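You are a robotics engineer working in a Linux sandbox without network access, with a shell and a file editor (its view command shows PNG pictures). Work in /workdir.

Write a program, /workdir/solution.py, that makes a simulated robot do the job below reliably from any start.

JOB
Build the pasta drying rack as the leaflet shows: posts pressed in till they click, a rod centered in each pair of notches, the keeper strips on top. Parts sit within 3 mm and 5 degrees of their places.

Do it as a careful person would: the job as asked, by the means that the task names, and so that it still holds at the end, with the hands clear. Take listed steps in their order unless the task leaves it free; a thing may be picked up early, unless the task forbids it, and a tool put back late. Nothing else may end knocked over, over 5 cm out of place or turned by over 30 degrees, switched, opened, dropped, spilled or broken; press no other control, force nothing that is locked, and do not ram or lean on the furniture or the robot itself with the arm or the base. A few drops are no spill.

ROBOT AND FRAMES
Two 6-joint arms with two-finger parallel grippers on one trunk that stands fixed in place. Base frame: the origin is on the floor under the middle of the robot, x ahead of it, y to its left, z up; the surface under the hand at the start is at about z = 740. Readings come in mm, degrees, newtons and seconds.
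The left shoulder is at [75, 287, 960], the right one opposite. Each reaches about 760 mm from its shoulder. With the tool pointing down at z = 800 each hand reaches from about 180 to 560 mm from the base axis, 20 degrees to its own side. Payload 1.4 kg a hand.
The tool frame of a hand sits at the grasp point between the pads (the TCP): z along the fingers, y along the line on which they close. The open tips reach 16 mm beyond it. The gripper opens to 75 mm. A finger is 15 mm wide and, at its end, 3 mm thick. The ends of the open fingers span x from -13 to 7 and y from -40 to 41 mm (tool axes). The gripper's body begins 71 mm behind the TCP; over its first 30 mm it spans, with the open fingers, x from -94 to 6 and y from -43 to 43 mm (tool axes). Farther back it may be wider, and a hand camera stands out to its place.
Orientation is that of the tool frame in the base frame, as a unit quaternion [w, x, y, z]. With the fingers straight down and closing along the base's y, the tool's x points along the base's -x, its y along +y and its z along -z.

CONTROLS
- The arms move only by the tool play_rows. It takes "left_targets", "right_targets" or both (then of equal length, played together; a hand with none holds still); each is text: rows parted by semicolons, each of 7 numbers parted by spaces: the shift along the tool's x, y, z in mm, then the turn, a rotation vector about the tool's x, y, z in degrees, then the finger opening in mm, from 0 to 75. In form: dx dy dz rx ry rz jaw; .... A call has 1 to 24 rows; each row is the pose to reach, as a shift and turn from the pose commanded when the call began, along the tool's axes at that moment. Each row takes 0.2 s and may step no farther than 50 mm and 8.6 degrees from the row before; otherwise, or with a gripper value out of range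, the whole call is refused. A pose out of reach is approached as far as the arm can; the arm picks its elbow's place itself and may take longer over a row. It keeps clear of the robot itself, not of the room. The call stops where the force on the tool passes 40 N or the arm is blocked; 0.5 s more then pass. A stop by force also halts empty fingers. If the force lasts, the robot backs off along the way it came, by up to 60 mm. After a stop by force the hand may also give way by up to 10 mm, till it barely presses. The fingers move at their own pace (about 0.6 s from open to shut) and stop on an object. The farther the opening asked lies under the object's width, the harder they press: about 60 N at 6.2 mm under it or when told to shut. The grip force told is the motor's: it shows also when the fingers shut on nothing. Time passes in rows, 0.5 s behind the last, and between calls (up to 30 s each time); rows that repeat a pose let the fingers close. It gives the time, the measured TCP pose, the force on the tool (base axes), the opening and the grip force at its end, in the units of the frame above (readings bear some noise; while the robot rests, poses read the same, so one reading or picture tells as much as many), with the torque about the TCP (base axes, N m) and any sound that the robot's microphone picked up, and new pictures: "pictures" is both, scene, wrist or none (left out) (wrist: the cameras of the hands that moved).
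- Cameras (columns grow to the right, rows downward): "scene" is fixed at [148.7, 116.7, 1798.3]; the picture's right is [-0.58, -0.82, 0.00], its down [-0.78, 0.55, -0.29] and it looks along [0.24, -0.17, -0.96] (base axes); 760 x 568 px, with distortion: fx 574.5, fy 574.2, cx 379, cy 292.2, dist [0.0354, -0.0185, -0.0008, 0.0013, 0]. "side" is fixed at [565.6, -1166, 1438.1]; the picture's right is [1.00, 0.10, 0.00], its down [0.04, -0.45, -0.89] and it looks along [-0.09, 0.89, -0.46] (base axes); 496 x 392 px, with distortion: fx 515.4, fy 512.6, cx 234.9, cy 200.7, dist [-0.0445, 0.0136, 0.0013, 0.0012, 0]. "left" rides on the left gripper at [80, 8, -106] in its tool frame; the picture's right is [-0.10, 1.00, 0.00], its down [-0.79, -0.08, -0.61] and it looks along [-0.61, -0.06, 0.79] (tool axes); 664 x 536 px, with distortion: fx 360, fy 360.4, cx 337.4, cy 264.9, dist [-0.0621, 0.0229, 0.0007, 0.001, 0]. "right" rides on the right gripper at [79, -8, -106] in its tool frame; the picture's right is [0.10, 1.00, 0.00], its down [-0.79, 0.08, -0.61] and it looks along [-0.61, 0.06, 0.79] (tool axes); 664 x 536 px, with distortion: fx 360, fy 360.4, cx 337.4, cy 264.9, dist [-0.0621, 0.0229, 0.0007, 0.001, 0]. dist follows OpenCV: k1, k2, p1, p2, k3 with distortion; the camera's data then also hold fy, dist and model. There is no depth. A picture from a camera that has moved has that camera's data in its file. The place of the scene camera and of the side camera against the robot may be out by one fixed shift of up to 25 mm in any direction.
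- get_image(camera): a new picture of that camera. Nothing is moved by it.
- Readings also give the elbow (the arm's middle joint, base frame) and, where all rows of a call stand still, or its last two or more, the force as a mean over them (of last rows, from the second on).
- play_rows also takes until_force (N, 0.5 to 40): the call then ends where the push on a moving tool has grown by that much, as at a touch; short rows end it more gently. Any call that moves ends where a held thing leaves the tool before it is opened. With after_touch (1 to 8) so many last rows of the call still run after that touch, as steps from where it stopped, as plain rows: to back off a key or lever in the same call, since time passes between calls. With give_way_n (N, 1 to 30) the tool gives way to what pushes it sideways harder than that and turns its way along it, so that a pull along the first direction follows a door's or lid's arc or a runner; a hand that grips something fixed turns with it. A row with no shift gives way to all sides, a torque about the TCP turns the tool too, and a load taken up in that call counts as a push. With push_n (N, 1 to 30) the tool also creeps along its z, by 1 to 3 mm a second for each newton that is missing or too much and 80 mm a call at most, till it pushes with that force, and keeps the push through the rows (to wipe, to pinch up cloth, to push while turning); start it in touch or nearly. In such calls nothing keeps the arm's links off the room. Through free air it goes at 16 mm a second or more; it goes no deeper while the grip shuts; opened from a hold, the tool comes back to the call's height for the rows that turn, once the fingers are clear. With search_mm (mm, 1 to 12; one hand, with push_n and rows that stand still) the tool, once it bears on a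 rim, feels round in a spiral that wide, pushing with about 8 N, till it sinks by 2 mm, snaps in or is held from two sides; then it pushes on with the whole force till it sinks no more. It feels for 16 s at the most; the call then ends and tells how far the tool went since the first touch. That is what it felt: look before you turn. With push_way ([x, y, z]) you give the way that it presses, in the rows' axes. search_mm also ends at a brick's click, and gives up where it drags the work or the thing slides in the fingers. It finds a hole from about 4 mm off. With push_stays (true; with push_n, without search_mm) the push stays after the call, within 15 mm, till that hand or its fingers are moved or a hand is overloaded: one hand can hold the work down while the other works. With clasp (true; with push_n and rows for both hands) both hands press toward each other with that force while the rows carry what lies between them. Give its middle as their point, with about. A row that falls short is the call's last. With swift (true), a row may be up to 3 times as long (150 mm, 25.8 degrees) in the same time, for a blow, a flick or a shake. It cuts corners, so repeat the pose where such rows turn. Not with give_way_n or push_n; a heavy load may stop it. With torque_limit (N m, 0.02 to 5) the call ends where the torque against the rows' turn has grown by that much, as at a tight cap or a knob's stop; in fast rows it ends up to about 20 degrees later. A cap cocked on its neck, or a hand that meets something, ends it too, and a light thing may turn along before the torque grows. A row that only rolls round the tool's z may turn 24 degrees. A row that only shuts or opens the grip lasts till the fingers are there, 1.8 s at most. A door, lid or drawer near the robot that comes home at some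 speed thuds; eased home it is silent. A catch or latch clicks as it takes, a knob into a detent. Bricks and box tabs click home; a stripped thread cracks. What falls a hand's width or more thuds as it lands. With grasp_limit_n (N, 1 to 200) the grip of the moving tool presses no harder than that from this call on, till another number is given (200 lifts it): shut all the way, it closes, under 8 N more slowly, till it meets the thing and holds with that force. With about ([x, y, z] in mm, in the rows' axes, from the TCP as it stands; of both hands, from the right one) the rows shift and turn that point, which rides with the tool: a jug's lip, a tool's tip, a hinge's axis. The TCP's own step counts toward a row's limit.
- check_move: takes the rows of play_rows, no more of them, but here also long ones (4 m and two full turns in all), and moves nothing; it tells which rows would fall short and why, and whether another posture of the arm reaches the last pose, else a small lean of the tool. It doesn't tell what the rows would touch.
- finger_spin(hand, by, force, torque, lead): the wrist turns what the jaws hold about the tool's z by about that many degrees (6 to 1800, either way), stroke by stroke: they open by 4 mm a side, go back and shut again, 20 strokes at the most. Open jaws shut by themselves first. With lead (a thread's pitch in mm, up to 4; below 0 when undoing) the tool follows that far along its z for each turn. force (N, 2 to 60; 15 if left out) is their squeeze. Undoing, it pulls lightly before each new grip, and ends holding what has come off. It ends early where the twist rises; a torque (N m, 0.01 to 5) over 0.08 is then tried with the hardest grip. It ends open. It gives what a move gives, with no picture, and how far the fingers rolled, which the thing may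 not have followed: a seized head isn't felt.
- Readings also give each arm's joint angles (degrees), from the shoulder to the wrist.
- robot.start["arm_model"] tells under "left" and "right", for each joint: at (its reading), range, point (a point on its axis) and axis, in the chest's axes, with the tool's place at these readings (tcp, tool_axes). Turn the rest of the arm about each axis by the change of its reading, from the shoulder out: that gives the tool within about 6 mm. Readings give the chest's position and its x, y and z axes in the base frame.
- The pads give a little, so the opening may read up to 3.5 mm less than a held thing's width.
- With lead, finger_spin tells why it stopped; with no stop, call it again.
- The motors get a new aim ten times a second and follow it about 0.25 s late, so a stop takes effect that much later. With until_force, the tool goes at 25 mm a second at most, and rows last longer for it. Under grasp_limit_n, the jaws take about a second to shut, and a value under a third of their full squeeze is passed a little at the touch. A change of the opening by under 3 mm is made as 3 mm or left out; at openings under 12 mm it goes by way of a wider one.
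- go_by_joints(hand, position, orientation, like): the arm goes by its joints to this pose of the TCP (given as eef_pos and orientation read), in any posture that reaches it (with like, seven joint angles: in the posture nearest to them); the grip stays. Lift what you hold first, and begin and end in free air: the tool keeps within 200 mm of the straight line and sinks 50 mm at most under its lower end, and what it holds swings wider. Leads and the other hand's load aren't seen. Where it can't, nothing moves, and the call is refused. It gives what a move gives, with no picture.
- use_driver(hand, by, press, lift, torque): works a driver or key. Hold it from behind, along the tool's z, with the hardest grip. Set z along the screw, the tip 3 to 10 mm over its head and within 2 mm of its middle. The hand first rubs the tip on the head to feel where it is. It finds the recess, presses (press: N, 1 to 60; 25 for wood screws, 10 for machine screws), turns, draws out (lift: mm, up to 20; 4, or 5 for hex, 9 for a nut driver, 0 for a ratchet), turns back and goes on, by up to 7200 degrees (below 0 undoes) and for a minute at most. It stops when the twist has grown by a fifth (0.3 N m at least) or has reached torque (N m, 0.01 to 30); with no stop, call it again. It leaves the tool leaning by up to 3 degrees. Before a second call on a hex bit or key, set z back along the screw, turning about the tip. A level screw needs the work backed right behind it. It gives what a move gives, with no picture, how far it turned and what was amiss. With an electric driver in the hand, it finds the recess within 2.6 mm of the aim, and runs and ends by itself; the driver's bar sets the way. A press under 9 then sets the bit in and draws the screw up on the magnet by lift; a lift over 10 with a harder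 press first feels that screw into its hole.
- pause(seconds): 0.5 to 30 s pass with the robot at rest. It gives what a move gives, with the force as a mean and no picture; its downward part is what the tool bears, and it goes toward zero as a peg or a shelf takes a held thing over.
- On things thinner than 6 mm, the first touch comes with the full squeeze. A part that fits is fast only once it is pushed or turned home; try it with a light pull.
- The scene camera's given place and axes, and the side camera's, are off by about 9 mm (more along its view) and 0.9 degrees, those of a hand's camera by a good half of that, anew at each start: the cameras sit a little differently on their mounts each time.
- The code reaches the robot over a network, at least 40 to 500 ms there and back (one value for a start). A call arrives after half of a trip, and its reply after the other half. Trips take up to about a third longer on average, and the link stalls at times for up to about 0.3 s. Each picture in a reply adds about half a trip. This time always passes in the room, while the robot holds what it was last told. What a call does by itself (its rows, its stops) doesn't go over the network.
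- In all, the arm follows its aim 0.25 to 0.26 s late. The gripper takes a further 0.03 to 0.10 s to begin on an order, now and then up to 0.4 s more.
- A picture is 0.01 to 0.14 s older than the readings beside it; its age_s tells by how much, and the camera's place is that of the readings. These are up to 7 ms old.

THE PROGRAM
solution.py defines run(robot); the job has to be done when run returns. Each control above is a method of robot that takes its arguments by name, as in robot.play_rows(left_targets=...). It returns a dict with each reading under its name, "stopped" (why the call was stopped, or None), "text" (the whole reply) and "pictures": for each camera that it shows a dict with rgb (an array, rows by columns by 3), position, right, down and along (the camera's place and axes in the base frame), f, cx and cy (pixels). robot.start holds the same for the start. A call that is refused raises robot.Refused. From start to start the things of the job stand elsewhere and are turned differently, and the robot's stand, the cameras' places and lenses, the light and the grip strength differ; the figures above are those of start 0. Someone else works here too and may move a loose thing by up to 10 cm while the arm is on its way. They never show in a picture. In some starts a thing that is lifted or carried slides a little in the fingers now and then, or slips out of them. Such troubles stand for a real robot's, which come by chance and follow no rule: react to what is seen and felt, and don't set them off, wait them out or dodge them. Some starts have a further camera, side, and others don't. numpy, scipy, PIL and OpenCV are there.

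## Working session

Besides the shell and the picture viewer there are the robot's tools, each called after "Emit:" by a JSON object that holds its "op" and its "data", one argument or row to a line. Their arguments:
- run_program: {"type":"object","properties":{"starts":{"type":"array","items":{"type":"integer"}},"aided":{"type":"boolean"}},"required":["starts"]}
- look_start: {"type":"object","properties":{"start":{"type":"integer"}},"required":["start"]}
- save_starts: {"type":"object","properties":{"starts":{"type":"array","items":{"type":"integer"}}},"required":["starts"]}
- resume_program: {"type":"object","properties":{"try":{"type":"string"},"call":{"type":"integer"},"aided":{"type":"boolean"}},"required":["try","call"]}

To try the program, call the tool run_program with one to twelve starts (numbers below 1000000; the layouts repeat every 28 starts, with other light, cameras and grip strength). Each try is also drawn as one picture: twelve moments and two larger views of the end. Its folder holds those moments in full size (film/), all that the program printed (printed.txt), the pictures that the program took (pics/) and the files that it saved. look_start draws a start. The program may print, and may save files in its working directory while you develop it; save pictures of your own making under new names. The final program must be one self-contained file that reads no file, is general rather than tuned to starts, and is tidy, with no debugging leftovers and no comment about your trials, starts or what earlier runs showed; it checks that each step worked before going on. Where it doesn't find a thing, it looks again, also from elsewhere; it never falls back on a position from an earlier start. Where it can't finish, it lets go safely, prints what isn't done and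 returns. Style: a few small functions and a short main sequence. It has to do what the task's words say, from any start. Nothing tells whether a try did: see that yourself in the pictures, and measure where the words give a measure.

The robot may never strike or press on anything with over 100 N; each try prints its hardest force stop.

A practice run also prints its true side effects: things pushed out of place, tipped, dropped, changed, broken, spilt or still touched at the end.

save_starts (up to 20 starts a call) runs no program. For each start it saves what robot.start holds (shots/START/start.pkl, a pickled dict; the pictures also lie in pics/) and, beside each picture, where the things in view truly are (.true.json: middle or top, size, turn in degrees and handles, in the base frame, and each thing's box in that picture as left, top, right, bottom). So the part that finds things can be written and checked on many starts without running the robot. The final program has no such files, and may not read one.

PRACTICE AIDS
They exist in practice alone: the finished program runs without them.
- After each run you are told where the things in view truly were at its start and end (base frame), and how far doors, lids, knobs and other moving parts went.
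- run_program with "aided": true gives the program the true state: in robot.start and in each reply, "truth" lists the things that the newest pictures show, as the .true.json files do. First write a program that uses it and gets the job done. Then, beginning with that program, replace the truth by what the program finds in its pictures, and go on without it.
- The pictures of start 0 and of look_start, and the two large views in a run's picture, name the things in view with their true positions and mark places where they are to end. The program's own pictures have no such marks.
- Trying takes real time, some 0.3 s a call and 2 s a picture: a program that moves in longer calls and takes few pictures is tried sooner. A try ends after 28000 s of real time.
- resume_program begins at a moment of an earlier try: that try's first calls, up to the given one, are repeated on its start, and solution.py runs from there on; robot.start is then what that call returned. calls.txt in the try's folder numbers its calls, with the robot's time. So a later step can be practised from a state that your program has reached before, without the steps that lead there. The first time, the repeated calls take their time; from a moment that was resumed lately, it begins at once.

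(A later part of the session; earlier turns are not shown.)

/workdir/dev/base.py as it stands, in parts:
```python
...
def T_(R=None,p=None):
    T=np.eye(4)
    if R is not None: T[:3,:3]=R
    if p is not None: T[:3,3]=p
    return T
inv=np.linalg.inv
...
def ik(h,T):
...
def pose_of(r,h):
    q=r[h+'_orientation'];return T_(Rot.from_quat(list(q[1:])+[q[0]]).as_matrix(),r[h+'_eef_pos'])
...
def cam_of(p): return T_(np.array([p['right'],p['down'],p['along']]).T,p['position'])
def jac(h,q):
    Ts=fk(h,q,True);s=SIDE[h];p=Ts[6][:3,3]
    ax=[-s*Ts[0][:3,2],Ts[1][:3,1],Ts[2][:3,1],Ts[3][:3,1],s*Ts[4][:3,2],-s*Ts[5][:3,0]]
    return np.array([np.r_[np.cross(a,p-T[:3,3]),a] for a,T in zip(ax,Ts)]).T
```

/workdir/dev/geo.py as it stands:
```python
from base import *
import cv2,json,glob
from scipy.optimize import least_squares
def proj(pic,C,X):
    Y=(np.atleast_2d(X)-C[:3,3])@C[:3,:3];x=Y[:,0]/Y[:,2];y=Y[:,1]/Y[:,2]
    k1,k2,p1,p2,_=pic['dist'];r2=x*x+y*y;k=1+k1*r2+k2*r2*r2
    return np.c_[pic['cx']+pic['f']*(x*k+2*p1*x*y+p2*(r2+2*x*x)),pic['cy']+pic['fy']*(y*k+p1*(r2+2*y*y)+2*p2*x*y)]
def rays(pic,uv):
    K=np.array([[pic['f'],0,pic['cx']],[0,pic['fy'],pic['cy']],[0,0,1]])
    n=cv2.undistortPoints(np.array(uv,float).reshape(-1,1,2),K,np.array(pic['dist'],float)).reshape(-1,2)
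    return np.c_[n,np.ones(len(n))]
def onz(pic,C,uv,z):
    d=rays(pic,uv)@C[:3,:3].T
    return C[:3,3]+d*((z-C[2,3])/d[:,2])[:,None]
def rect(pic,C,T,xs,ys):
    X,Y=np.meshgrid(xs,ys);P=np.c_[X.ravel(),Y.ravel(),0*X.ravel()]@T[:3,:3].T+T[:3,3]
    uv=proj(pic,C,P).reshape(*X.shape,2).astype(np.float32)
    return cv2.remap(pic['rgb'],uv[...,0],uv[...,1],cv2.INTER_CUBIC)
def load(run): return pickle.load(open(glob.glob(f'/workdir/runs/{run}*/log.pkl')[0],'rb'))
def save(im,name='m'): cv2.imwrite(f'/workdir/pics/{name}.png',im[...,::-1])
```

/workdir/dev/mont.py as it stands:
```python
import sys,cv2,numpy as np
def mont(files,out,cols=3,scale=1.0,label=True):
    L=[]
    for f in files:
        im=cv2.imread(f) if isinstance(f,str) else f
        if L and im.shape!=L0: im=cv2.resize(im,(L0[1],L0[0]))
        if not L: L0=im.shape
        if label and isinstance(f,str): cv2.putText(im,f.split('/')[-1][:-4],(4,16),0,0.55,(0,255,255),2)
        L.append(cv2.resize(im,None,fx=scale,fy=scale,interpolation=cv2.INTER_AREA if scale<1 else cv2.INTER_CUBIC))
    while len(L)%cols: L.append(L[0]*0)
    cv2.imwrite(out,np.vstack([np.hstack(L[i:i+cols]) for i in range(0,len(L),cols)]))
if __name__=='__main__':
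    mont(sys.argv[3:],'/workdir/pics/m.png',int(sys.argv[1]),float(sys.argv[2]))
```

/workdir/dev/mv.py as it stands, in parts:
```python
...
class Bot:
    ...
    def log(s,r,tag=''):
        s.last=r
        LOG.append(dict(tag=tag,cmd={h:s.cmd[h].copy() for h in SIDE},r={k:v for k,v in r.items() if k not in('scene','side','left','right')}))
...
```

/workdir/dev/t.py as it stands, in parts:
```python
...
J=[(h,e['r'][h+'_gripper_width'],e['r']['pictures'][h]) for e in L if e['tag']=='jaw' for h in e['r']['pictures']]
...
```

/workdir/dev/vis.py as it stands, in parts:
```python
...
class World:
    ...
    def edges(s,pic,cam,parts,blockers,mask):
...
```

View /workdir/start0/pics/000_side.png

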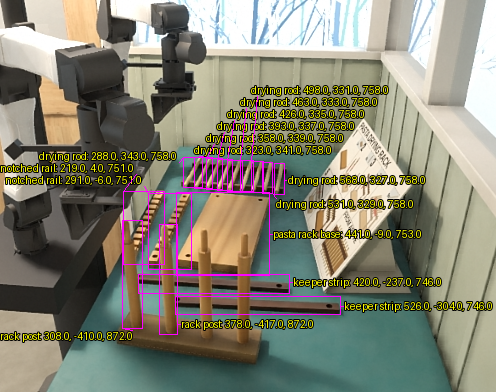

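```bash
cd /workdir/dev; cat > lay.py <<'E'
import json,pickle,glob,numpy as np
def truth(s):
    T={}
    for f in glob.glob(f'/workdir/shots/{s}/pics/*.true.json'):
        for t in json.load(open(f))['things']: T[(t['name'],tuple(t['centre']))]=t
    return [t for k,t in sorted(T.items())]
if __name__=='__main__':
  for s in range(28):
    T=truth(s);f=lambda n:[t for t in T if t['name']==n];g=lambda t:'(%d,%d,%d)'%(*t['centre'][:2],t['yaw']%180)
    r=f('drying rod')
    print(s,'B',g(f('pasta rack base')[0]),'R',*map(g,f('notched rail')),'S',*map(g,f('keeper strip')),'P',*map(g,f('rack post')),'rods',g(r[0]),g(r[-1]))
E
python lay.py
python - <<'E'
from geo import *
from mont import mont
L=load('006')
ims=[]
for e in L:
    if e['tag']=='look':
        for h,p in e['r']['pictures'].items():
            if h=='left': ims.append(p['rgb'][...,::-1].copy())
mont(ims,'/workdir/pics/m.png',2,1.0)
E
```

```text
0 B (441,-9,85) R (219,4,91) (291,-6,88) S (420,-237,0) (526,-304,2) P (308,-410,84) (378,-417,84) rods (288,343,87) (568,327,87)
1 B (443,60,91) R (241,37,90) (315,38,91) S (399,-185,178) (477,-275,173) P (266,-367,85) (336,-373,85) rods (233,422,95) (512,448,95)
2 B (516,125,97) R (312,130,88) (366,84,88) S (466,-129,1) (470,-177,179) P (352,-261,72) (419,-282,72) rods (306,511,82) (583,470,82)
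3 B (543,66,96) R (342,84,88) (399,37,90) S (503,-180,1) (566,-272,177) P (482,-352,80) (551,-364,80) rods (340,423,88) (620,415,88)
4 B (483,80,94) R (277,62,88) (342,61,87) S (438,-262,178) (548,-179,0) P (330,-338,85) (400,-345,85) rods (324,402,103) (597,467,103)
5 B (463,-3,95) R (222,45,89) (291,1,92) S (400,-227,179) (403,-474,24) P (290,-315,88) (360,-318,88) rods (251,361,84) (529,330,84)
6 B (433,82,87) R (231,82,86) (289,107,88) S (385,-150,2) (476,-201,2) P (341,-339,82) (410,-349,82) rods (291,416,98) (568,456,98)
7 B (506,119,107) R (289,130,90) (338,90,92) S (463,-185,176) (463,-125,0) P (387,-291,81) (456,-302,81) rods (289,479,87) (568,463,87)
8 B (457,60,80) R (236,57,92) (295,53,92) S (405,-237,179) (424,-184,3) P (365,-313,70) (431,-337,70) rods (244,370,96) (522,399,96)
9 B (434,105,81) R (233,159,84) (292,150,90) S (408,-170,0) (432,-132,0) P (424,-332,109) (490,-308,109) rods (287,475,84) (565,444,84)
10 B (454,179,95) R (263,214,89) (315,186,87) S (415,-140,177) (415,-71,173) P (325,-265,94) (395,-260,94) rods (234,527,91) (514,532,91)
11 B (504,105,89) R (291,205,95) (371,99,87) S (470,-114,0) (483,-199,175) P (344,-302,94) (414,-297,94) rods (411,477,90) (691,477,90)
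12 B (471,-25,93) R (278,-60,88) (334,-65,89) S (455,-347,0) (565,-274,1) P (361,-417,76) (429,-433,76) rods (300,276,99) (576,322,99)
13 B (376,157,87) R (173,183,89) (246,160,90) S (406,-77,176) (415,-134,2) P (325,-257,97) (394,-249,97) rods (225,531,79) (500,477,79)
14 B (463,167,97) R (240,186,93) (299,149,88) S (219,-193,93) (436,-79,7) P (361,-225,103) (429,-209,103) rods (288,494,92) (568,506,92)
15 B (449,25,83) R (227,29,87) (289,6,93) S (388,-206,1) (404,-259,1) P (375,-387,93) (445,-383,93) rods (281,369,87) (560,354,87)
16 B (418,155,79) R (206,218,91) (265,143,88) S (371,-76,177) (389,-144,178) P (269,-250,98) (339,-239,99) rods (298,467,116) (551,588,116)
17 B (367,14,88) R (177,22,94) (242,-16,92) S (387,-289,179) (439,-237,1) P (283,-374,94) (353,-370,94) rods (206,376,83) (484,340,83)
18 B (616,-8,89) R (331,-25,86) (407,-3,88) S (480,-56,85) (497,-282,174) P (349,-387,78) (417,-401,78) rods (351,385,73) (619,302,73)
19 B (526,-47,85) R (266,56,91) (323,-66,86) S (462,-285,179) (497,-330,2) P (373,-466,95) (443,-459,95) rods (325,360,83) (603,327,83)
20 B (467,36,89) R (253,-29,98) (321,66,91) S (441,-280,0) (563,-227,178) P (302,-415,105) (369,-396,105) rods (334,413,82) (611,373,82)
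21 B (525,-24,90) R (292,-56,88) (361,-67,83) S (477,-280,1) (519,-330,2) P (311,-416,61) (372,-451,61) rods (344,276,115) (599,392,115)
22 B (479,139,90) R (291,100,83) (356,108,91) S (449,-183,4) (483,-124,177) P (448,-260,84) (517,-267,84) rods (282,482,92) (562,490,92)
23 B (461,134,90) R (235,163,88) (297,167,90) S (426,-74,0) (597,-283,176) P (400,-203,100) (469,-190,100) rods (248,479,88) (528,470,88)
24 B (463,156,99) R (236,180,92) (293,164,92) S (401,-114,179) (439,-71,0) P (386,-223,72) (453,-244,72) rods (305,484,90) (585,483,90)
25 B (462,159,97) R (227,267,90) (281,216,89) S (422,-332,171) (440,-81,0) P (433,-223,97) (502,-214,97) rods (321,538,87) (600,522,87)
26 B (498,52,94) R (286,60,87) (350,94,93) S (499,-178,175) (573,-410,3) P (299,-269,75) (367,-287,75) rods (309,481,75) (579,408,75)
27 B (481,24,88) R (302,28,89) (350,53,89) S (457,-281,3) (495,-232,0) P (428,-443,111) (493,-417,111) rods (312,360,89) (592,355,89)
```

View /workdir/pics/m.png

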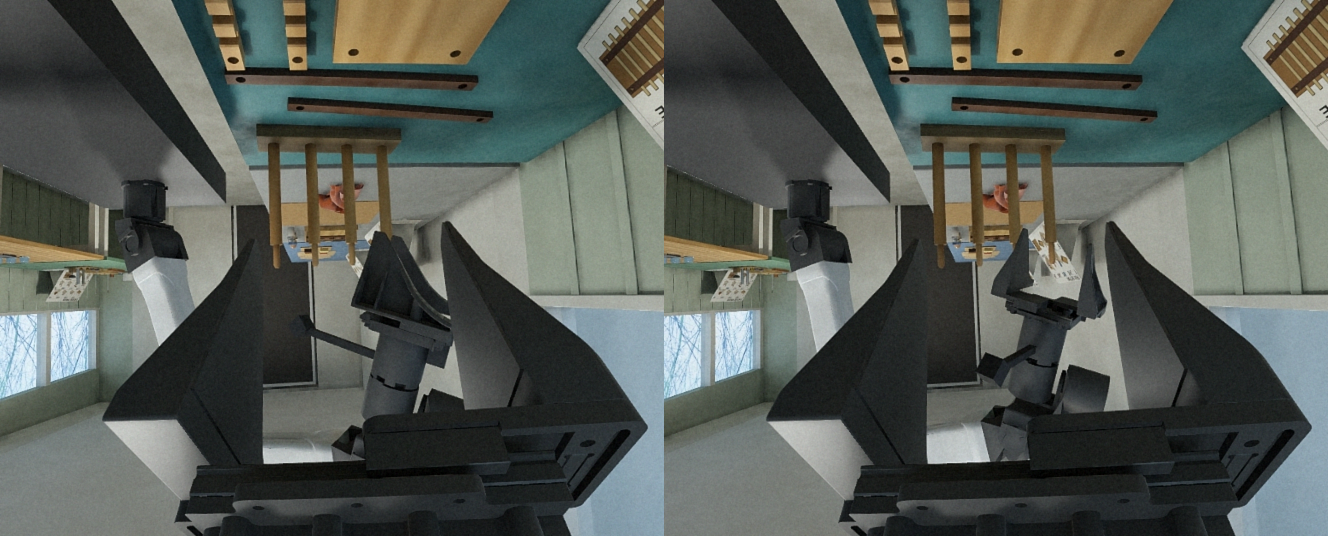

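```bash
cd /workdir/dev; cat t.py | head -20; python - <<'E'
from geo import *
L=load('006')
h='left'
D=None
for e in L:
    if e['tag']=='fr':
        r=e['r'];pic=r['pictures'][h];C=cam_of(pic);C[:3,:3]=Rot.from_matrix(C[:3,:3]).as_matrix()
        if D is None:
            D=np.mean([inv(pose_of(x['r'],h))@cam_of(x['r']['pictures'][h]) for x in L if h in x['r']['pictures']],0);D[:3,:3]=Rot.from_matrix(D[:3,:3]).as_matrix();q0=ik(h,e['cmd'][h])-3
        q=ik(h,C@inv(D));qc=ik(h,e['cmd'][h])
        W=np.r_[np.array(r[h+'_contact_force']),np.array(r[h+'_wrist_torque'])];J=jac(h,q);J[:3]/=1000
        print('%.1f'%(qc-q0)[0],q-q0,q-qc,J.T@W,'%.1f'%r['clock'])
print(L[5]['r']['text'])
E
```

```text
from geo import *
L=load('006')
J=[(h,e['r'][h+'_gripper_width'],e['r']['pictures'][h]) for e in L if e['tag']=='jaw' for h in e['r']['pictures']]
print([(h,w) for h,w,p in J])
def z(im,x,y,w,h,s):
    o=cv2.resize((255*(im[y:y+h,x:x+w]/255.)**.6).astype(np.uint8),None,fx=s,fy=s,interpolation=cv2.INTER_CUBIC)
    for u in range(x,x+w):
        if u%20==0: o[:8,int((u-x+.5)*s)]=255;cv2.putText(o,str(u),(int((u-x+.5)*s),20),0,.4,(255,0,0))
    for v in range(y,y+h):
        if v%20==0: o[int((v-y+.5)*s),:8]=255;cv2.putText(o,str(v),(10,int((v-y+.5)*s)),0,.4,(255,0,0))
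    return o
lk=[e['r']['pictures']['left']['rgb'] for e in L if e['tag']=='look']
save(np.hstack([z(J[6][2]['rgb'],160,210,90,120,6),z(J[6][2]['rgb'],415,225,90,120,6),z(lk[0],290,220,180,240,3)]))
3.0 [3.05 2.83 2.26 2.3  2.54 2.91] [ 0.05 -0.17 -0.74 -0.7  -0.46 -0.09] [ 0.05 -0.51 -0.47 -0.07 -0.05 -0.07] 4.0
3.2 [3.   3.03 2.6  2.5  2.54 2.9 ] [-0.2  -0.17 -0.6  -0.7  -0.66 -0.3 ] [ 0.05 -0.58 -0.28  0.13 -0.04 -0.06] 5.4
3.4 [3.38 3.08 3.06 2.53 3.2  3.25] [-0.02 -0.32 -0.34 -0.87 -0.2  -0.15] [-0.12 -0.39 -0.17  0.04  0.03 -0.09] 6.8
3.6 [3.69 3.12 3.3  2.87 3.31 3.51] [ 0.09 -0.48 -0.3  -0.73 -0.29 -0.09] [-0.35 -0.38 -0.18  0.09  0.14 -0.06] 8.2
3.8 [3.7  3.47 3.43 3.48 3.3  3.68] [-0.1  -0.33 -0.37 -0.32 -0.5  -0.12] [-0.12 -0.04  0.5   0.44  0.06 -0.09] 9.6
3.6 [3.66 3.46 3.42 3.49 3.28 3.64] [ 0.06 -0.14 -0.18 -0.11 -0.32  0.04] [-0.22  0.14  0.54  0.38  0.07 -0.07] 10.9
3.4 [3.47 3.44 3.42 3.45 3.25 3.58] [ 0.07  0.04  0.02  0.05 -0.15  0.18] [ 0.13  0.58  1.37  0.78 -0.09  0.02] 12.4
3.2 [3.4  3.44 2.98 3.51 3.24 3.57] [ 0.2   0.24 -0.22  0.31  0.04  0.37] [ 0.06  0.65  1.52  0.88 -0.08  0.05] 13.8
3.0 [3.17 3.45 2.95 3.25 3.21 3.18] [ 0.17  0.45 -0.05  0.25  0.21  0.18] [-0.04  0.52  0.96  0.48 -0.    0.03] 15.2
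2.8 [3.15 3.42 2.91 3.24 3.16 3.19] [0.35 0.62 0.11 0.44 0.36 0.39] [-0.19  0.67  1.02  0.42  0.09 -0.01] 16.6
2.6 [2.8  3.44 2.71 3.17 2.96 3.1 ] [0.2  0.84 0.11 0.57 0.36 0.5 ] [ 0.04  0.81  0.83  0.14 -0.01  0.03] 17.9
2.4 [2.56 3.39 2.53 3.14 2.75 2.75] [0.16 0.99 0.13 0.74 0.35 0.35] [ 0.14  0.69  0.72  0.16 -0.06  0.06] 19.3
2.2 [2.42 3.34 2.31 2.87 2.74 2.45] [0.22 1.14 0.11 0.67 0.54 0.25] [ 0.32  0.75  0.4  -0.17 -0.16  0.1 ] 20.7
2.0 [2.   2.78 2.24 2.46 2.23 2.08] [0.   0.78 0.24 0.46 0.23 0.08] [ 0.06  0.19 -0.53 -0.58 -0.02  0.09] 22.1
1.8 [1.87 2.62 2.22 2.21 2.23 2.08] [0.07 0.82 0.42 0.41 0.43 0.28] [ 0.43  0.73  0.55 -0.   -0.21  0.14] 23.5
1.6 [1.81 2.58 2.22 2.02 2.2  1.88] [0.21 0.98 0.62 0.42 0.6  0.28] [ 0.23  0.86  0.67  0.02 -0.11  0.09] 24.9
1.8 [2.03 2.41 2.22 1.87 2.34 1.89] [0.23 0.61 0.42 0.07 0.54 0.09] [-0.19  0.85  1.43  0.63  0.02 -0.02] 26.2
2.0 [1.88 2.4  2.24 1.84 2.23 1.91] [-0.12  0.4   0.24 -0.16  0.23 -0.09] [ 0.36  0.23 -0.11 -0.25 -0.19  0.07] 27.6
2.2 [2.08 2.42 2.28 1.81 2.31 1.96] [-0.12  0.22  0.08 -0.39  0.11 -0.24] [-0.01 -0.02  0.24  0.23 -0.   -0.02] 29.0
2.4 [2.11 2.41 2.29 1.82 2.28 1.95] [-0.29  0.01 -0.11 -0.58 -0.12 -0.45] [-0.24 -0.22 -0.23 -0.1   0.14 -0.06] 30.4
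2.6 [2.44 2.41 2.33 2.05 2.35 2.02] [-0.16 -0.19 -0.27 -0.55 -0.25 -0.58] [-0.36 -0.36 -0.73 -0.41  0.19 -0.09] 31.8
2.8 [2.69 2.43 2.57 2.27 2.38 2.51] [-0.11 -0.37 -0.23 -0.53 -0.42 -0.29] [-0.14 -0.28 -0.19  0.01  0.07 -0.04] 33.2
3.0 [2.89 2.55 2.6  2.63 2.7  2.73] [-0.11 -0.45 -0.4  -0.37 -0.3  -0.27] [-0.17 -0.33 -0.23 -0.01  0.07 -0.07] 34.6
3.2 [3.06 2.69 2.62 2.75 2.91 2.96] [-0.14 -0.51 -0.58 -0.45 -0.29 -0.24] [-0.13 -0.49 -0.22  0.12  0.01 -0.05] 36.0
3.4 [3.31 2.91 3.02 2.77 3.04 3.12] [-0.09 -0.49 -0.38 -0.63 -0.36 -0.28] [-0.06 -0.26  0.15  0.31 -0.   -0.05] 37.3
-3.0 [-2.79 -2.09 -2.32 -2.74 -2.44 -2.53] [0.21 0.91 0.68 0.26 0.56 0.47] [ 0.14  0.35 -0.49 -0.64 -0.04  0.04] 39.1
3.0 [2.83 2.35 2.83 2.19 2.68 2.68] [-0.17 -0.65 -0.17 -0.81 -0.32 -0.32] [-0.19 -0.64 -0.65 -0.17  0.06 -0.05] 40.9
-3.0 [-3.06 -2.02 -3.09 -1.87 -2.82 -2.86] [-0.06  0.98 -0.09  1.13  0.18  0.14] [-0.17  0.49 -0.41 -0.63  0.04  0.07] 42.7
clock: 8.2
left_eef_pos: [374.7, 286.7, 964.3]
left_orientation: [0.138, -0.003, 0.99, 0.02]
left_contact_force: [-0.6, 1.2, 1.1]
left_mean force: [-0.38, 1.0, 1.17]
left_wrist_torque: [-0.06, -0.05, -0.02]
left_gripper_width: 75.0
left_finger_force: 0.0
left_joint angles: [3.6, 4.4, 0.0, 102.9, 56.9, 93.3, 3.5]
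left_elbow: [99.9, 297.2, 1223.1]
right_eef_pos: [401.1, -299.3, 999.1]
right_orientation: [0.212, 0.003, 0.977, -0.001]
right_contact_force: [3.4, 1.1, 1.1]
right_mean force: [3.25, 0.52, 1.78]
right_wrist_torque: [-0.02, 0.04, -0.06]
right_gripper_width: 75.0
right_finger_force: 0.1
right_joint angles: [0.1, 2.0, 0.0, 99.0, 54.4, 90.2, 0.5]
right_elbow: [89.2, -300.0, 1223.7]
left joints allow a turn about the tool's z of: [130.0, -120.0]
chest position: [0.0, 0.0, 960.1]
chest axes: [[1.0, 0.0, 0.0], [0.0, 1.0, 0.0], [0.0, 0.0, 1.0]]
```

```bash
cd /workdir/dev; python - <<'E'
from geo import *
from mont import mont
ims=[]
for s in (0,3,10,13,18,19,21,25):
    d=pickle.load(open(f'/workdir/shots/{s}/start.pkl','rb'));p=d['pictures']['scene']
    im=rect(p,cam_of(p),T_(np.array([[0,-1,0],[-1,0,0],[0,0,-1.]]),[0,0,745]),np.arange(-850,750,2.5),np.arange(-1000,-100,2.5))
    im=im[...,::-1].copy();cv2.putText(im,str(s),(4,20),0,.7,(0,255,255),2);ims.append(im)
mont(ims,'/workdir/pics/m.png',2,1.0)
E
```

```text
(no output)
```

View /workdir/pics/m.png

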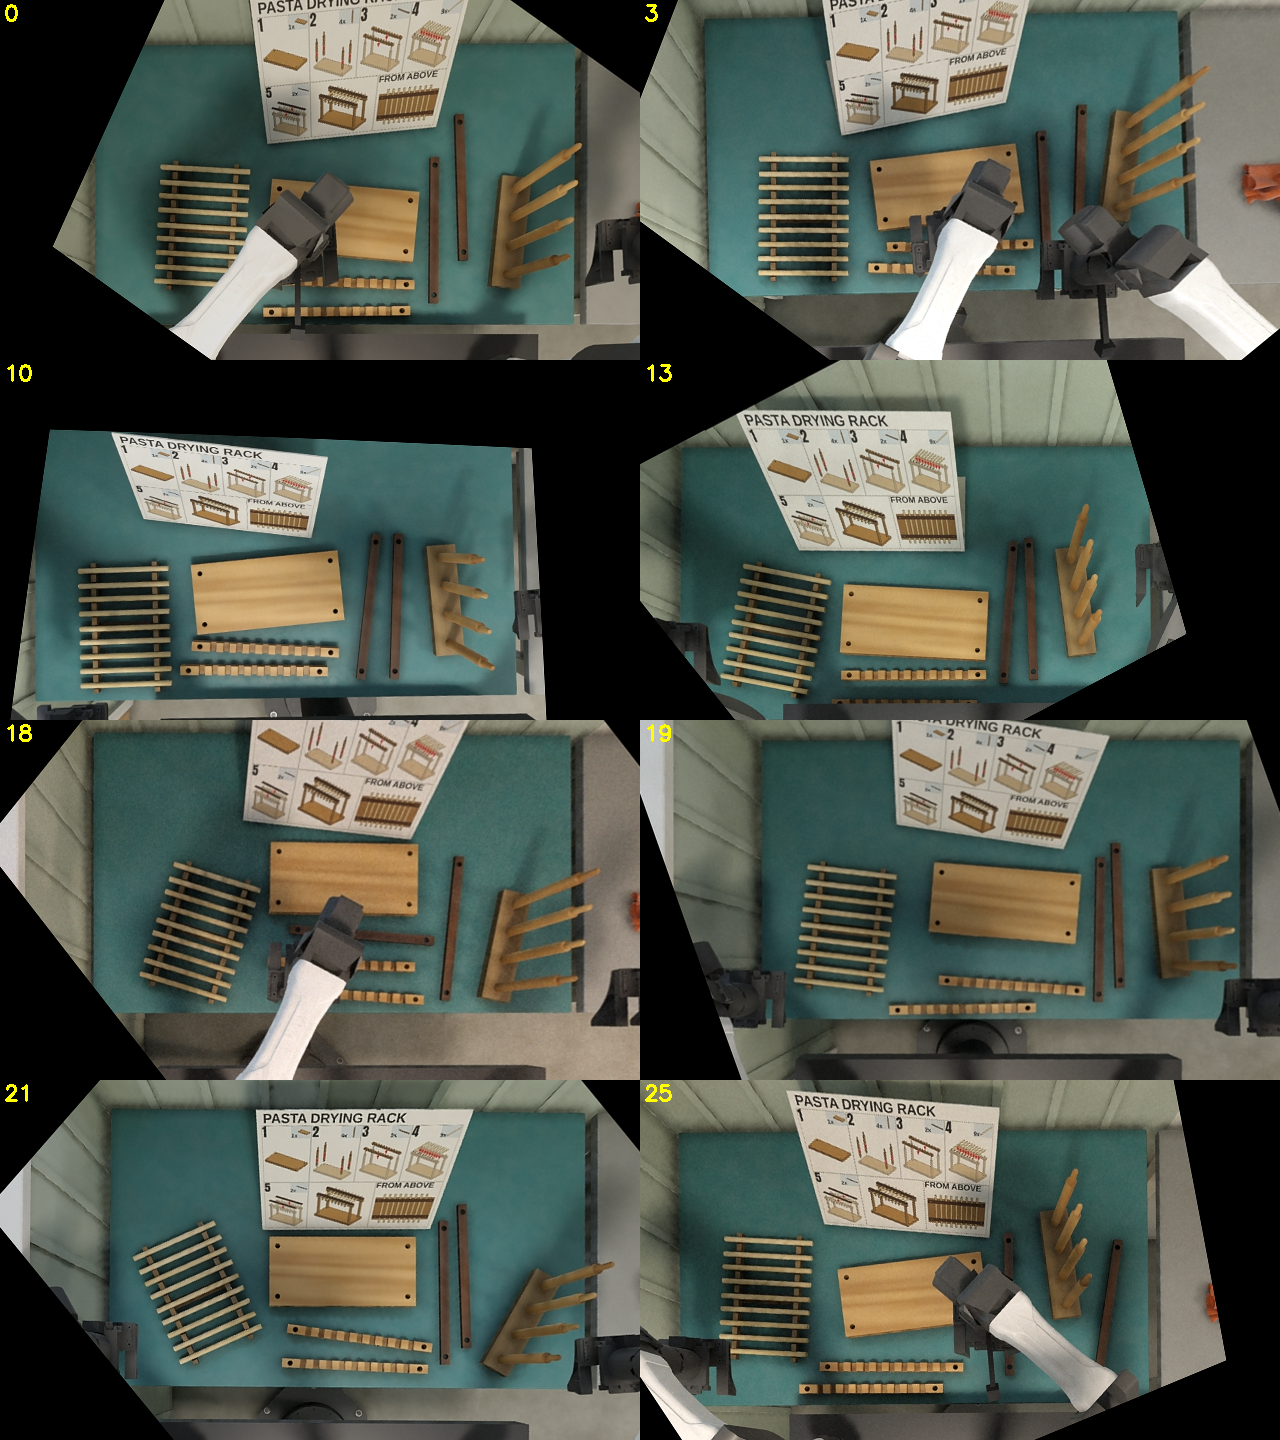

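```bash
mkdir -p /workdir/src; cd /workdir/src; cat > a_geometry.py <<'E'
"""Builds the pasta drying rack: posts, rails, rods, keeper strips.

One estimate holds the poses of all parts and the errors of both arms and all cameras. Every
picture refines it, by fitting the edges of the parts' models. Units: mm, degrees, newtons.
"""
import itertools

import cv2
import numpy as np
from numpy.linalg import inv, norm
from scipy.spatial.transform import Rotation

X, Y, Z = np.eye(3)


class Trouble(Exception):
    """A step did not work out."""


# ---------------------------------------------------------------- geometry

def pose(at=(0, 0, 0), turn=(0, 0, 0)):
    T = np.eye(4)
    T[:3, :3], T[:3, 3] = Rotation.from_rotvec(np.array(turn, float), degrees=True).as_matrix(), at
    return T


def turned(*turn):
    return pose(turn=turn)


def shifted(*at):
    return pose(at)


def turn_of(T):
    return Rotation.from_matrix(T[:3, :3]).as_rotvec(degrees=True)


def offset(A, B):
    """Shift and turn from pose A to pose B, in A's axes."""
    D = inv(A) @ B
    return np.r_[D[:3, 3], turn_of(D)]


def apply(T, points):
    return np.asarray(points) @ np.swapaxes(T[..., :3, :3], -1, -2) + (T[..., None, :3, 3] if T.ndim > 2 else T[:3, 3])


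def unit(v):
    return v / np.maximum(norm(v, axis=-1, keepdims=True), 1e-9)


def ramp(x, low, high):
    return np.clip((x - low) / (high - low), 0, 1)


def between(A, B, n):
    """n poses on the straight way from A to B, ending at B."""
    d = offset(A, B)
    return np.array([A @ pose(d[:3] * f, d[3:] * f) for f in np.arange(1, n + 1) / n])


# ---------------------------------------------------------------- the arm's links

LINKS = [((0, 0, 0), 2), ((20, 0, 0), 1), ((0, 0, 264), 1), ((245, 0, 60), 1), ((74, 0, 0), 2), ((0, 0, 0), 0)]
TOOL = pose((166.3, 0, -44), (0, 90, 0))
JOINT_LOW = np.array([-110, -88, -62, -88, -88, -118])
JOINT_HIGH = np.array([110, 118, 85, 88, 88, 118])


def link_poses(q):
    """Poses of the six links and the tool, seen from the shoulder, for one or many postures."""
    q = np.radians(q)
    T, out = np.eye(4), []
    for k, (at, axis) in enumerate(LINKS):
        i, j = (axis + 1) % 3, (axis + 2) % 3
        L = np.tile(np.eye(4), q.shape[:-1] + (1, 1))
        L[..., :3, 3] = at
        L[..., i, i] = L[..., j, j] = np.cos(q[..., k])
        L[..., j, i], L[..., i, j] = np.sin(q[..., k]), -np.sin(q[..., k])
        T = T @ L
        out.append(T)
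    return np.array(out + [T @ TOOL])


def joint_angles(T):
    """Postures for one or many tool poses, seen from the shoulder; nan beyond the arm's length."""
    x, z = T[..., :3, 0], T[..., :3, 2]
    wrist = T[..., :3, 3] - 44 * x - 166.3 * z
    swing = np.arctan2(wrist[..., 1], wrist[..., 0])
    ahead = np.stack([np.cos(swing), np.sin(swing), 0 * swing], -1)
    left = np.cross(Z, ahead)
    yaw = np.arcsin(np.clip((z * left).sum(-1), -1, 1))
    pitch = np.arctan2(-z[..., 2], (z * ahead).sum(-1))
    r = (wrist * ahead).sum(-1) - 20 - 74 * np.cos(pitch)
    h = wrist[..., 2] + 74 * np.sin(pitch)
    d, upper, fore = np.hypot(r, h), 264, np.hypot(245, 60)
    with np.errstate(invalid='ignore'):
        lift = np.pi / 2 - np.arctan2(h, r) - np.arccos((upper ** 2 + d ** 2 - fore ** 2) / (2 * upper * d))
        bend = np.pi / 2 + np.arctan2(60, 245) - np.arccos((upper ** 2 + fore ** 2 - d ** 2) / (2 * upper * fore))
    up = ahead * np.sin(pitch)[..., None] + Z * np.cos(pitch)[..., None]
    roll = np.arctan2((T[..., :3, 1] * up).sum(-1), -(x * up).sum(-1))
    return np.degrees(np.stack([swing, lift, bend, pitch - lift - bend, yaw, roll], -1))


def leeway(q):
    """Degrees left to the nearest joint limit."""
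    return np.nan_to_num(np.minimum(q - JOINT_LOW, JOINT_HIGH - q), nan=-90).min(-1)


def jacobian(q, point=None):
    """Shift (mm) and turn (rad) of the tool, or a point that rides on it, for each joint's turn (rad)."""
    links = link_poses(q)
    axes = np.array([T[:3, axis] for T, (_, axis) in zip(links, LINKS)])
    point = links[6][:3, 3] if point is None else point
    return np.c_[np.cross(axes, point - links[:6, :3, 3]), axes].T
E
cd /workdir/dev; python - <<'E'
import sys;sys.path.insert(0,'../src')
from a_geometry import *
import pickle
np.set_printoptions(precision=2,suppress=True,linewidth=200)
E=[]
for s in range(28):
    d=pickle.load(open(f'/workdir/shots/{s}/start.pkl','rb'))
    for h,sg in (('left',1),('right',-1)):
        r=np.delete(np.array(d[h+'_joint angles']),2);q=(r-[0,0,90,0,90,0])*[-sg,1,1,1,sg,-sg]
        S=shifted(60,300*sg,960);T=S@link_poses(q)[6]
        o=d[h+'_orientation'];M=np.eye(4);M[:3,:3]=Rotation.from_quat(o[1:]+o[:1]).as_matrix();M[:3,3]=d[h+'_eef_pos']
        p=d['pictures'][h];C=np.eye(4);C[:3]=np.c_[p['right'],p['down'],p['along'],p['position']]
        E.append(np.r_[offset(T,M),joint_angles(inv(S)@M)-q,offset(M,C)*[1,sg,1,sg,1,sg]])
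E=np.array(E);print(E.mean(0));print(E.std(0))
print(d['chest position'],d.keys(),d['pictures']['left'].keys());print({k:v for k,v in d['pictures']['left'].items() if k!='rgb'})
print(d['left_eef_pos'],d['left_orientation'])
E
```

```text
[  -0.02    0.08   -0.02    0.01   -0.01   -0.01    0.02   -0.     -0.01   -0.01   -0.      0.01   79.27    7.76 -106.82    1.06  -29.55    5.33]
[ 0.25  0.2   0.2   0.06  0.06  0.07  0.05  0.06  0.07  0.06  0.05  0.06  0.57  0.69  0.2  29.51  1.81 86.44]
[-0.0, 0.2, 960.0] dict_keys(['stopped', 'text', 'clock', 'left_eef_pos', 'left_orientation', 'left_contact_force', 'left_wrist_torque', 'left_gripper_width', 'left_finger_force', 'left_joint angles', 'left_elbow', 'right_eef_pos', 'right_orientation', 'right_contact_force', 'right_wrist_torque', 'right_gripper_width', 'right_finger_force', 'right_joint angles', 'right_elbow', 'chest position', 'chest axes', 'pictures', 'arm_model']) dict_keys(['position', 'right', 'down', 'along', 'f', 'cx', 'cy', 'fy', 'dist', 'model', 'age_s', 'rgb'])
{'position': array([ 228. ,  139.5, 1110.8]), 'right': array([ 0.1 ,  0.99, -0.02]), 'down': array([ 0.79, -0.07,  0.62]), 'along': array([ 0.61, -0.07, -0.79]), 'f': 360.0, 'cx': 337.4, 'cy': 264.9, 'fy': 360.4, 'dist': array([-0.06,  0.02,  0.  ,  0.  ,  0.  ]), 'model': 'radial', 'age_s': 0.033}
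[306.5, 129.3, 1004.2] [0.001, 0.002, 1.0, -0.009]
```

```bash
cd /workdir/src; cat > b_shapes.py <<'E'


# ---------------------------------------------------------------- models of the things

TABLE = 740                 # height of the table top
SPAN, GAUGE = 160, 62       # the posts' places along and across the base
DECK = 26.7                 # top of the base over the table
TENON, BARREL, PIN = 19, 186, 42
PITCH = 32                  # from notch to notch
OUTLINE, CREASE, HOLE = range(3)


class Shape:
    """Edges for fitting to pictures, and solids that hide and obstruct. The long axis is x."""

    def __init__(self, kind):
        self.kind = kind
        self.edges = np.zeros((0, 13))      # point, tangent, normals of the two faces, sort
        self.rings = np.zeros((0, 3))       # round bodies: x, radius, slope
        self.solids = np.zeros((0, 7))      # low corner, high corner, round or not

    def line(self, a, b, face, other, margin=1.5):
        a, way = np.array(a, float), np.subtract(b, a)
        steps = np.linspace(margin, norm(way) - margin, max(2, int(norm(way) / (2 if norm(way) < 30 else 4))))
        self.edges = np.r_[self.edges, [[*(a + s * unit(way)), *unit(way), *face, *other, OUTLINE] for s in steps]]

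    def circle(self, middle, radius, face, sort):
        for angle in range(0, 360, 15):
            out = apply(pose(turn=face * angle), Y)
            side = -out if sort == HOLE else out
            self.edges = np.r_[self.edges, [[*(middle + radius * out), *np.cross(face, out), *face, *side, sort]]]

    def solid(self, low, high, round_=False):
        self.solids = np.r_[self.solids, [[*low, *high, round_]]]
        return self

    def box(self, low, high):
        ends, axes = np.array([low, high], float), np.eye(3)
        for i, u, v in itertools.product(range(3), (0, 1), (0, 1)):
            j, k = (i + 1) % 3, (i + 2) % 3
            corner = axes[j] * ends[u] + axes[k] * ends[v]
            self.line(*(corner + axes[i] * ends), axes[j] * (2 * u - 1), axes[k] * (2 * v - 1))
        return self.solid(low, high)

    def barrel(self, x0, x1, r0, r1=None):
        r1, n = r1 or r0, max(2, int((x1 - x0) / 3))
        f = (np.arange(n) + .5) / n
        self.rings = np.r_[self.rings, np.c_[x0 + f * (x1 - x0), r0 + f * (r1 - r0), np.full(n, (r1 - r0) / (x1 - x0))]]
        return self.solid((x0, -min(r0, r1), -min(r0, r1)), (x1, min(r0, r1), min(r0, r1)), True)

    def seen_from(self, eye):
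        """Points, tangents, outward directions and sorts of the edges that face the eye."""
        at, tangent, face, other = np.split(self.edges[:, :12], 4, 1)
        sort, view = self.edges[:, 12].astype(int), unit(eye - at)
        a, b = (view * face).sum(1), (view * other).sum(1)
        out = np.where((sort == HOLE)[:, None], other, face + other)
        sort = np.where((sort == OUTLINE) & (np.minimum(a, b) > .02), CREASE, sort)
        keep = np.choose(sort, [np.maximum(a, b) > .1, np.minimum(a, b) > .1, a > .2])
        found = [(at[keep], tangent[keep], out[keep], sort[keep])]
        x, radius, slope = self.rings.T
        for sign in (-1, 1):
            graze = np.arccos(np.clip((radius + slope * (eye[0] - x)) / norm(eye[1:]), -1, 1))
            angle = np.arctan2(eye[2], eye[1]) + sign * graze
            out = np.c_[0 * x, np.cos(angle), np.sin(angle)]
            found.append((out * radius[:, None] + np.outer(x, X), X + out * slope[:, None], out, np.full(len(x), OUTLINE)))
        return [np.concatenate(column) for column in zip(*found)]

    def hides(self, points, eye):
        way = eye - points
        way[np.abs(way) < 1e-6] = 1e-6
        hidden = np.zeros(len(points), bool)
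        for *corners, round_ in self.solids:
            a, b = (np.add(corners[:3], .4) - points) / way, (np.add(corners[3:], -.4) - points) / way
            enter, leave = np.minimum(a, b).max(1), np.maximum(a, b).min(1)
            if round_:
                square = (way[:, 1:] ** 2).sum(1)
                middle = -(points[:, 1:] * way[:, 1:]).sum(1) / square
                half = middle ** 2 - ((points[:, 1:] ** 2).sum(1) - (corners[5] - .4) ** 2) / square
                half = np.sign(half) * np.sqrt(np.abs(half))
                enter, leave = np.maximum(enter, middle - half), np.minimum(leave, middle + half)
            hidden |= (leave > enter) & (leave > 0) & (enter < 1)
        return hidden


def base_shape():
    shape = Shape('base').box((-180, -85, 3), (180, 85, DECK))
    for x, y in itertools.product((-SPAN, SPAN), (-GAUGE, GAUGE)):
        shape.circle(np.array([x, y, DECK]), 6.25, Z, HOLE)
    return shape


def post_shape():
    shape = Shape('post').barrel(-TENON, 0, 6).barrel(0, BARREL, 11)
    shape.barrel(BARREL, BARREL + PIN - 6, 6).barrel(BARREL + PIN - 6, BARREL + PIN, 6, 3.5)
    for x, radius, face in ((-TENON, 6, -X), (0, 11, -X), (BARREL, 11, X), (BARREL + PIN, 3.5, X)):
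        shape.circle(x * X, radius, face, OUTLINE)
    return shape


def rail_shape():
    shape = Shape('rail').solid((-180, -11, -11), (180, 11, -1))
    cuts = [-180] + [PITCH * k + e * 6.5 for k in range(-4, 5) for e in (-1, 1)] + [180]
    for a, b in zip(cuts[::2], cuts[1::2]):
        shape.solid((a, -11, -1), (b, 11, 11))
    for e in (-1, 1):
        shape.line((-180, 11 * e, -11), (180, 11 * e, -11), -Z, e * Y)
        for f in (-1, 1):
            shape.line((180 * e, -11, 11 * f), (180 * e, 11, 11 * f), f * Z, e * X)
            shape.line((180 * e, 11 * f, -11), (180 * e, 11 * f, 11), e * X, f * Y)
            shape.circle(np.array([SPAN * e, 0, 11 * f]), 6.55, f * Z, HOLE)
        for k, (a, b) in enumerate(zip(cuts, cuts[1:])):
            shape.line((a, 11 * e, (11, -1)[k % 2]), (b, 11 * e, (11, -1)[k % 2]), Z, e * Y, 3)
            for x, face in ((a, X), (b, -X)) if k % 2 else ():
                shape.line((x, 11 * e, -1), (x, 11 * e, 9), face, e * Y)
    return shape


def rod_shape():
    shape = Shape('rod').barrel(-110, 110, 6)
    for face in (-X, X):
        shape.circle(110 * face, 6, face, OUTLINE)
    return shape


def strip_shape():
    shape = Shape('strip').box((-180, -11, -6), (180, 11, 6))
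    for x, face in itertools.product((-SPAN, SPAN), (-Z, Z)):
        shape.circle(x * X + 6 * face, 6.5, face, HOLE)
    return shape


def beads(a, b, radius, last_radius=None):
    """Balls (x, y, z, radius) in a row from a to b."""
    ends = np.array([[*a, radius], [*b, last_radius or radius]], float)
    return np.linspace(*ends, int(norm(np.subtract(b, a)) / ends[:, 3].mean() / 1.1) + 2)


# The robot's body as balls: on the links by their numbers, on the hand, and on a finger, whose pad is at y = 0.
LINK_BALLS = [(1, beads((0, 0, 60), (0, 0, 264), 45)),
              (2, beads((20, 0, 45), (245, 0, 60), 42, 38)),
              (3, beads((74, 0, 0), (74, 0, 55), 38))]
HAND_BALLS = np.concatenate([beads((-44, 0, -170), (-44, 0, -110), 33),
                             *[beads((x, -32, -86), (x, 32, -86), 19) for x in (-79, -56, -32, -9)],
                             beads((-10, 0, -125), (70, 0, -115), 12), [[87, 0, -115, 27]]])
FINGER_BALLS = np.concatenate([beads((3, 1, 13.5), (3, 2, -4), 2.5, 3.5), beads((-5, 1, 13.5), (-12, 2, -4), 2.5, 3.5),
                               beads((0, 3, -10), (-5, 10, -62), 5, 12), beads((-14, 3, -10), (-72, 10, -66), 5, 12),
                               beads((-16, 5, -28), (-38, 10, -62), 8, 12)])
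FINGER_CORNERS = np.array([(x, y, z) for xs, ys, z in (((-7, 6), (0, 3), 16), ((-85, 7), (0, 19), -71))
                           for x in xs for y in ys])
E
cat > c_estimate.py <<'E'


# ---------------------------------------------------------------- the estimate

class Estimate:
    """An extended Kalman filter. Its members own the unknowns, it keeps their covariance."""

    def __init__(self):
        self.covariance, self.members = np.zeros((0, 0)), []

    def add(self, member, doubt):
        n = len(self.covariance)
        self.members.append(member)
        self.covariance = np.pad(self.covariance, (0, len(doubt)))
        index = np.arange(n, n + len(doubt))
        self.fade(index, 0, doubt)
        return index

    def fade(self, index, keep, doubt):
        """Keep that share of what is known of these unknowns, and add doubt."""
        self.covariance[index] *= keep
        self.covariance[:, index] *= keep
        self.covariance[index, index] += np.square(doubt) + 1e-8

    def correct(self, change):
        for member in self.members:
            member.correct(change[member.index])


class Frame:
    """A pose with six unknowns (shift and turn in its own axes), riding on its parent."""

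    def __init__(self, estimate, local, doubt, parent=None):
        self.estimate, self.local, self.parent = estimate, local, parent
        self.index = estimate.add(self, np.broadcast_to(doubt, 6))

    def pose(self):
        return self.parent.pose() @ self.local if self.parent else self.local

    def put(self, T, doubt, parent=None):
        self.local, self.parent = inv(parent.pose()) @ T if parent else T, parent
        self.estimate.fade(self.index, 0, doubt)

    def blur(self, doubt):
        self.estimate.fade(self.index, 1, doubt)

    def correct(self, change):
        self.local = self.local @ pose(change[:3], change[3:])

    def slopes(self, points, ways):
        """How far points that ride on this frame go along these ways, for each unknown."""
        T = self.pose()
        J = self.parent.slopes(points, ways) if self.parent else np.zeros((len(points), len(self.estimate.covariance)))
        J[:, self.index] += np.c_[ways @ T[:3, :3], np.radians(np.cross(points - T[:3, 3], ways)) @ T[:3, :3]]
        return J


class Part(Frame):
    def __init__(self, estimate, shape):
        super().__init__(estimate, np.eye(4), 0)
        self.shape, self.kind = shape, shape.kind
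        self.known = False      # whether the pose can be trusted
        self.seat = None        # the place in the rack that it fills


class Arm:
    """An arm's readings and commands, and the unknown errors between its readings and its true joints."""
    SLACK = .05

    def __init__(self, estimate, name, start):
        self.estimate, self.name, self.side = estimate, name, 1 if name == 'left' else -1
        self.root = shifted(60, 300 * self.side, 960)
        self.shoulder = Frame(estimate, self.root, [9, 9, 9, .5, .5, .5])
        doubt = np.r_[1, 1.3, 1.3, 3, 3, 2,                  # zero points
                      0, .25, .2, .25, .2, .1,               # sag
                      .15, .05, .05, .05, .06, .06,          # backlash
                      [self.SLACK] * 6]                      # the rest, anew in each posture
        self.errors, self.index = np.zeros(24), estimate.add(self, doubt)
        self.friction = np.array([.15, .7, .4, .6, .4, .3])
        self.lead = np.zeros(6)         # by how much the command leads the readings
        self.q, self.command, self.held = None, None, None
        self.read(start)
        self.opening = self.width
        mount = inv(self.root @ link_poses(self.q)[6]) @ camera_pose(start['pictures'][name])
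        self.camera = Frame(estimate, mount, [4, 4, 4, .4, .4, .4], self)
        self.grip = Frame(estimate, np.eye(4), 0, self)

    def read(self, reply):
        angles = np.delete(reply[self.name + '_joint angles'], 2) - [0, 0, 90, 0, 90, 0]
        q = angles * [-self.side, 1, 1, 1, self.side, -self.side]
        miss = reply[self.name + '_eef_pos'] - (self.root @ link_poses(q)[6])[:3, 3]
        J = np.radians(jacobian(q)[:3])
        q = q + J.T @ np.linalg.solve(J @ J.T + 3 * np.eye(3), miss)
        if self.q is not None:
            keep = np.exp(-np.abs(q - self.q).max() / 15)
            self.errors[18:] *= keep
            self.estimate.fade(self.index[18:], keep, self.SLACK * np.sqrt(1 - keep ** 2))
        if self.command is not None:
            self.lead = joint_angles(inv(self.root) @ self.command) - q
        self.q, self.width = q, reply[self.name + '_gripper_width']
        self.force = np.array(reply.get(self.name + '_mean force', reply[self.name + '_contact_force']))
        self.basis = self.error_basis(q, np.clip(self.lead / self.friction, -1, 1))
        self.correct(0)

    @staticmethod
    def error_basis(q, way):
        weight = -jacobian(q, apply(link_poses(q)[6], (-35, 0, -110)))[2] / [1, 400, 300, 120, 60, 20]
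        return np.c_[np.eye(6), np.diag(weight), np.diag(way), np.eye(6)]

    def correct(self, change):
        self.errors = self.errors + change
        self.joints = self.q + self.basis @ self.errors
        self.links = link_poses(self.joints)

    def pose(self):
        return self.shoulder.local @ self.links[6]

    def slopes(self, points, ways):
        J = self.shoulder.slopes(points, ways)
        for k, (T, (_, axis)) in enumerate(zip(self.shoulder.local @ self.links, LINKS)):
            J[:, self.index] += np.outer(np.radians(np.cross(points - T[:3, 3], ways) @ T[:3, axis]), self.basis[k])
        return J

    def posture(self, T):
        """True joint angles that bring the tool to T."""
        return joint_angles(inv(self.shoulder.local) @ T)

    def reading(self, joints, way=np.zeros(6)):
        """What the joints will read when they truly have these angles."""
        return joints - self.error_basis(joints, way) @ self.errors

    def balls(self, joints=None, opening=None):
        """Middles (postures, balls, 3) and radii of the balls that make up the arm; the hand's come last."""
        links = self.shoulder.local @ link_poses(np.atleast_2d(self.joints if joints is None else joints))
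        finger = FINGER_BALLS + [0, (self.width if opening is None else opening) / 2, 0, 0]
        groups = LINK_BALLS + [(6, np.r_[HAND_BALLS, finger, finger * [1, -1, 1, 1]])]
        return (np.concatenate([apply(links[k], balls[:, :3]) for k, balls in groups], 1),
                np.concatenate([balls[:, 3] for _, balls in groups]))


# ---------------------------------------------------------------- pictures

def camera_pose(picture):
    T = shifted(*picture['position'])
    T[:3, :3] = Rotation.from_matrix(np.c_[picture['right'], picture['down'], picture['along']]).as_matrix()
    return T


def project(picture, camera, points):
    local = apply(inv(camera), points)
    x, y = np.clip(local[:, :2] / np.maximum(local[:, 2:], 1e-3), -3, 3).T
    k1, k2, p1, p2 = picture.get('dist', np.zeros(4))[:4]
    r2 = x * x + y * y
    gain = 1 + k1 * np.minimum(r2, 2.5) + k2 * np.minimum(r2, 2.5) ** 2
    return np.c_[picture['cx'] + picture['f'] * (x * gain + 2 * p1 * x * y + p2 * (r2 + 2 * x * x)),
                 picture['cy'] + picture.get('fy', picture['f']) * (y * gain + p1 * (r2 + 2 * y * y) + 2 * p2 * x * y)]
E
cd /workdir/dev; cat > lib.py <<'E'
import glob,pickle,os
import numpy as np
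np.set_printoptions(precision=2,suppress=True,linewidth=200)
for f in sorted(glob.glob('/workdir/src/[a-y]_*.py')): exec(compile(open(f).read(),f,'exec'))
def load(run): return pickle.load(open(glob.glob(f'/workdir/runs/{run}*/log.pkl')[0],'rb'))
def save(im,name='m'): cv2.imwrite(f'/workdir/pics/{name}.png',im[...,::-1])
def shot(s): return pickle.load(open(f'/workdir/shots/{s}/start.pkl','rb'))
def grid(ims,cols):
    h=max(i.shape[0] for i in ims);w=max(i.shape[1] for i in ims)
    L=[np.pad(i,((0,h-i.shape[0]),(0,w-i.shape[1]),(0,0))) for i in ims]
    while len(L)%cols: L.append(L[0]*0)
    return np.vstack([np.hstack(L[i:i+cols]) for i in range(0,len(L),cols)])
def gamma(im,g=.6): return (255*(im/255.)**g).astype(np.uint8)
E
python - <<'E'
from lib import *
import vis
from cal0 import mk,ownmask
L=load('006')
E=Estimate();arms={h:Arm(E,h,L[0]['r']|{'pictures':shot(1)['pictures']}|shot(1)) for h in ('left','right')}
# calibrate from the stored camera poses
rs=pickle.load(open('arm006.pkl','rb'))
k=0
for e in L:
    for h,a in arms.items():
        if h+'_eef_pos' in e['r']: a.command=e['cmd'][h];a.read(e['r'])
    if e['tag'] in('cal','back'):
        for h,p in e['r']['pictures'].items():
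            m=[r for r in rs if r['h']==h and np.allclose(r['C0'][:3,3],p['position']) and np.allclose(r['qc'],vis.ik(h,e['cmd'][h]))]
            if not m: continue
            a=arms[h];pts=np.repeat(apply(m[0]['C'],[[0,0,0],[100,0,300],[-100,0,300],[0,100,300]]),3,0);ways=np.tile(np.eye(3),(4,1))
            r=((pts-apply(a.camera.pose()@inv(m[0]['C']),pts))*ways).sum(1);J=a.camera.slopes(pts,ways);P=E.covariance
            K=P@J.T@inv(J@P@J.T+np.eye(12)*.5);E.correct(K@r);E.covariance=P-K@J@P;k+=1
            if k%6==0: print(h,r[3:6])
    if e['tag']=='look':
        p=e['r']['pictures']['left'];C=arms['left'].camera.pose();s=3
        im=cv2.resize(gamma(p['rgb']),None,fx=s,fy=s,interpolation=cv2.INTER_CUBIC)
        c,r=arms['right'].balls();c=c[0];uv=project(p,C,c);d=norm(c-C[:3,3],axis=1)
        m=np.zeros(im.shape[:2],np.uint8)
        for u,rr in zip(uv,r/d*p['f']): cv2.circle(m,tuple(((u+.5)*s).astype(int)),int(rr*s),255,-1)
        im[cv2.Canny(m,50,100)>0]=(255,255,0)
        for sg in (1,-1):
            F=(FINGER_CORNERS+[0,arms['left'].width/2,0])*[1,sg,1]
            cv2.polylines(im,[cv2.convexHull(((project(p,C,apply(arms['left'].pose(),F))+.5)*s).astype(np.int32))],True,(255,0,0),1)
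        globals().setdefault('ims',[]).append(im[200*s:500*s,225*s:505*s])
for a in arms.values(): print(a.errors.reshape(4,6),offset(a.root,a.shoulder.local),a.camera.local[:3,3])
save(grid(ims,2))
E
```

```text
left [-0.42  2.17 -0.2 ]
left [-0.59 -0.07  0.07]
left [0.14 0.32 0.15]
left [-0.34 -0.58  0.06]
left [-0.07  1.41 -0.62]
left [ 1.02  1.55 -0.55]
left [-0.76 -1.64 -0.06]
right [ 0.48 -0.25 -0.3 ]
right [-0.09 -0.01 -0.4 ]
right [0.16 0.05 0.01]
right [ 0.06  0.4  -0.15]
right [-0.31  0.44  1.27]
right [-0.97  0.56 -0.39]
right [-1.81  2.92 -0.98]
[[ 0.12  0.08  0.33  4.37 -0.27  3.36]
 [ 0.    0.45  0.04  0.55  0.09  0.01]
 [-0.15 -0.07 -0.01 -0.05 -0.04 -0.04]
 [-0.    0.    0.    0.   -0.    0.  ]] [19.36 -1.2  -4.37  0.52 -0.74  0.03] [  82.62    4.41 -107.71]
[[-0.81 -0.71  1.17  1.26  4.48  2.24]
 [ 0.    0.67 -0.1   0.25  0.05  0.04]
 [-0.15 -0.    0.02 -0.01 -0.06 -0.  ]
 [ 0.    0.   -0.   -0.    0.    0.  ]] [ 9.76 -8.59  2.14 -0.38 -0.23 -0.2 ] [ 77.71  -6.93 -95.85]
```

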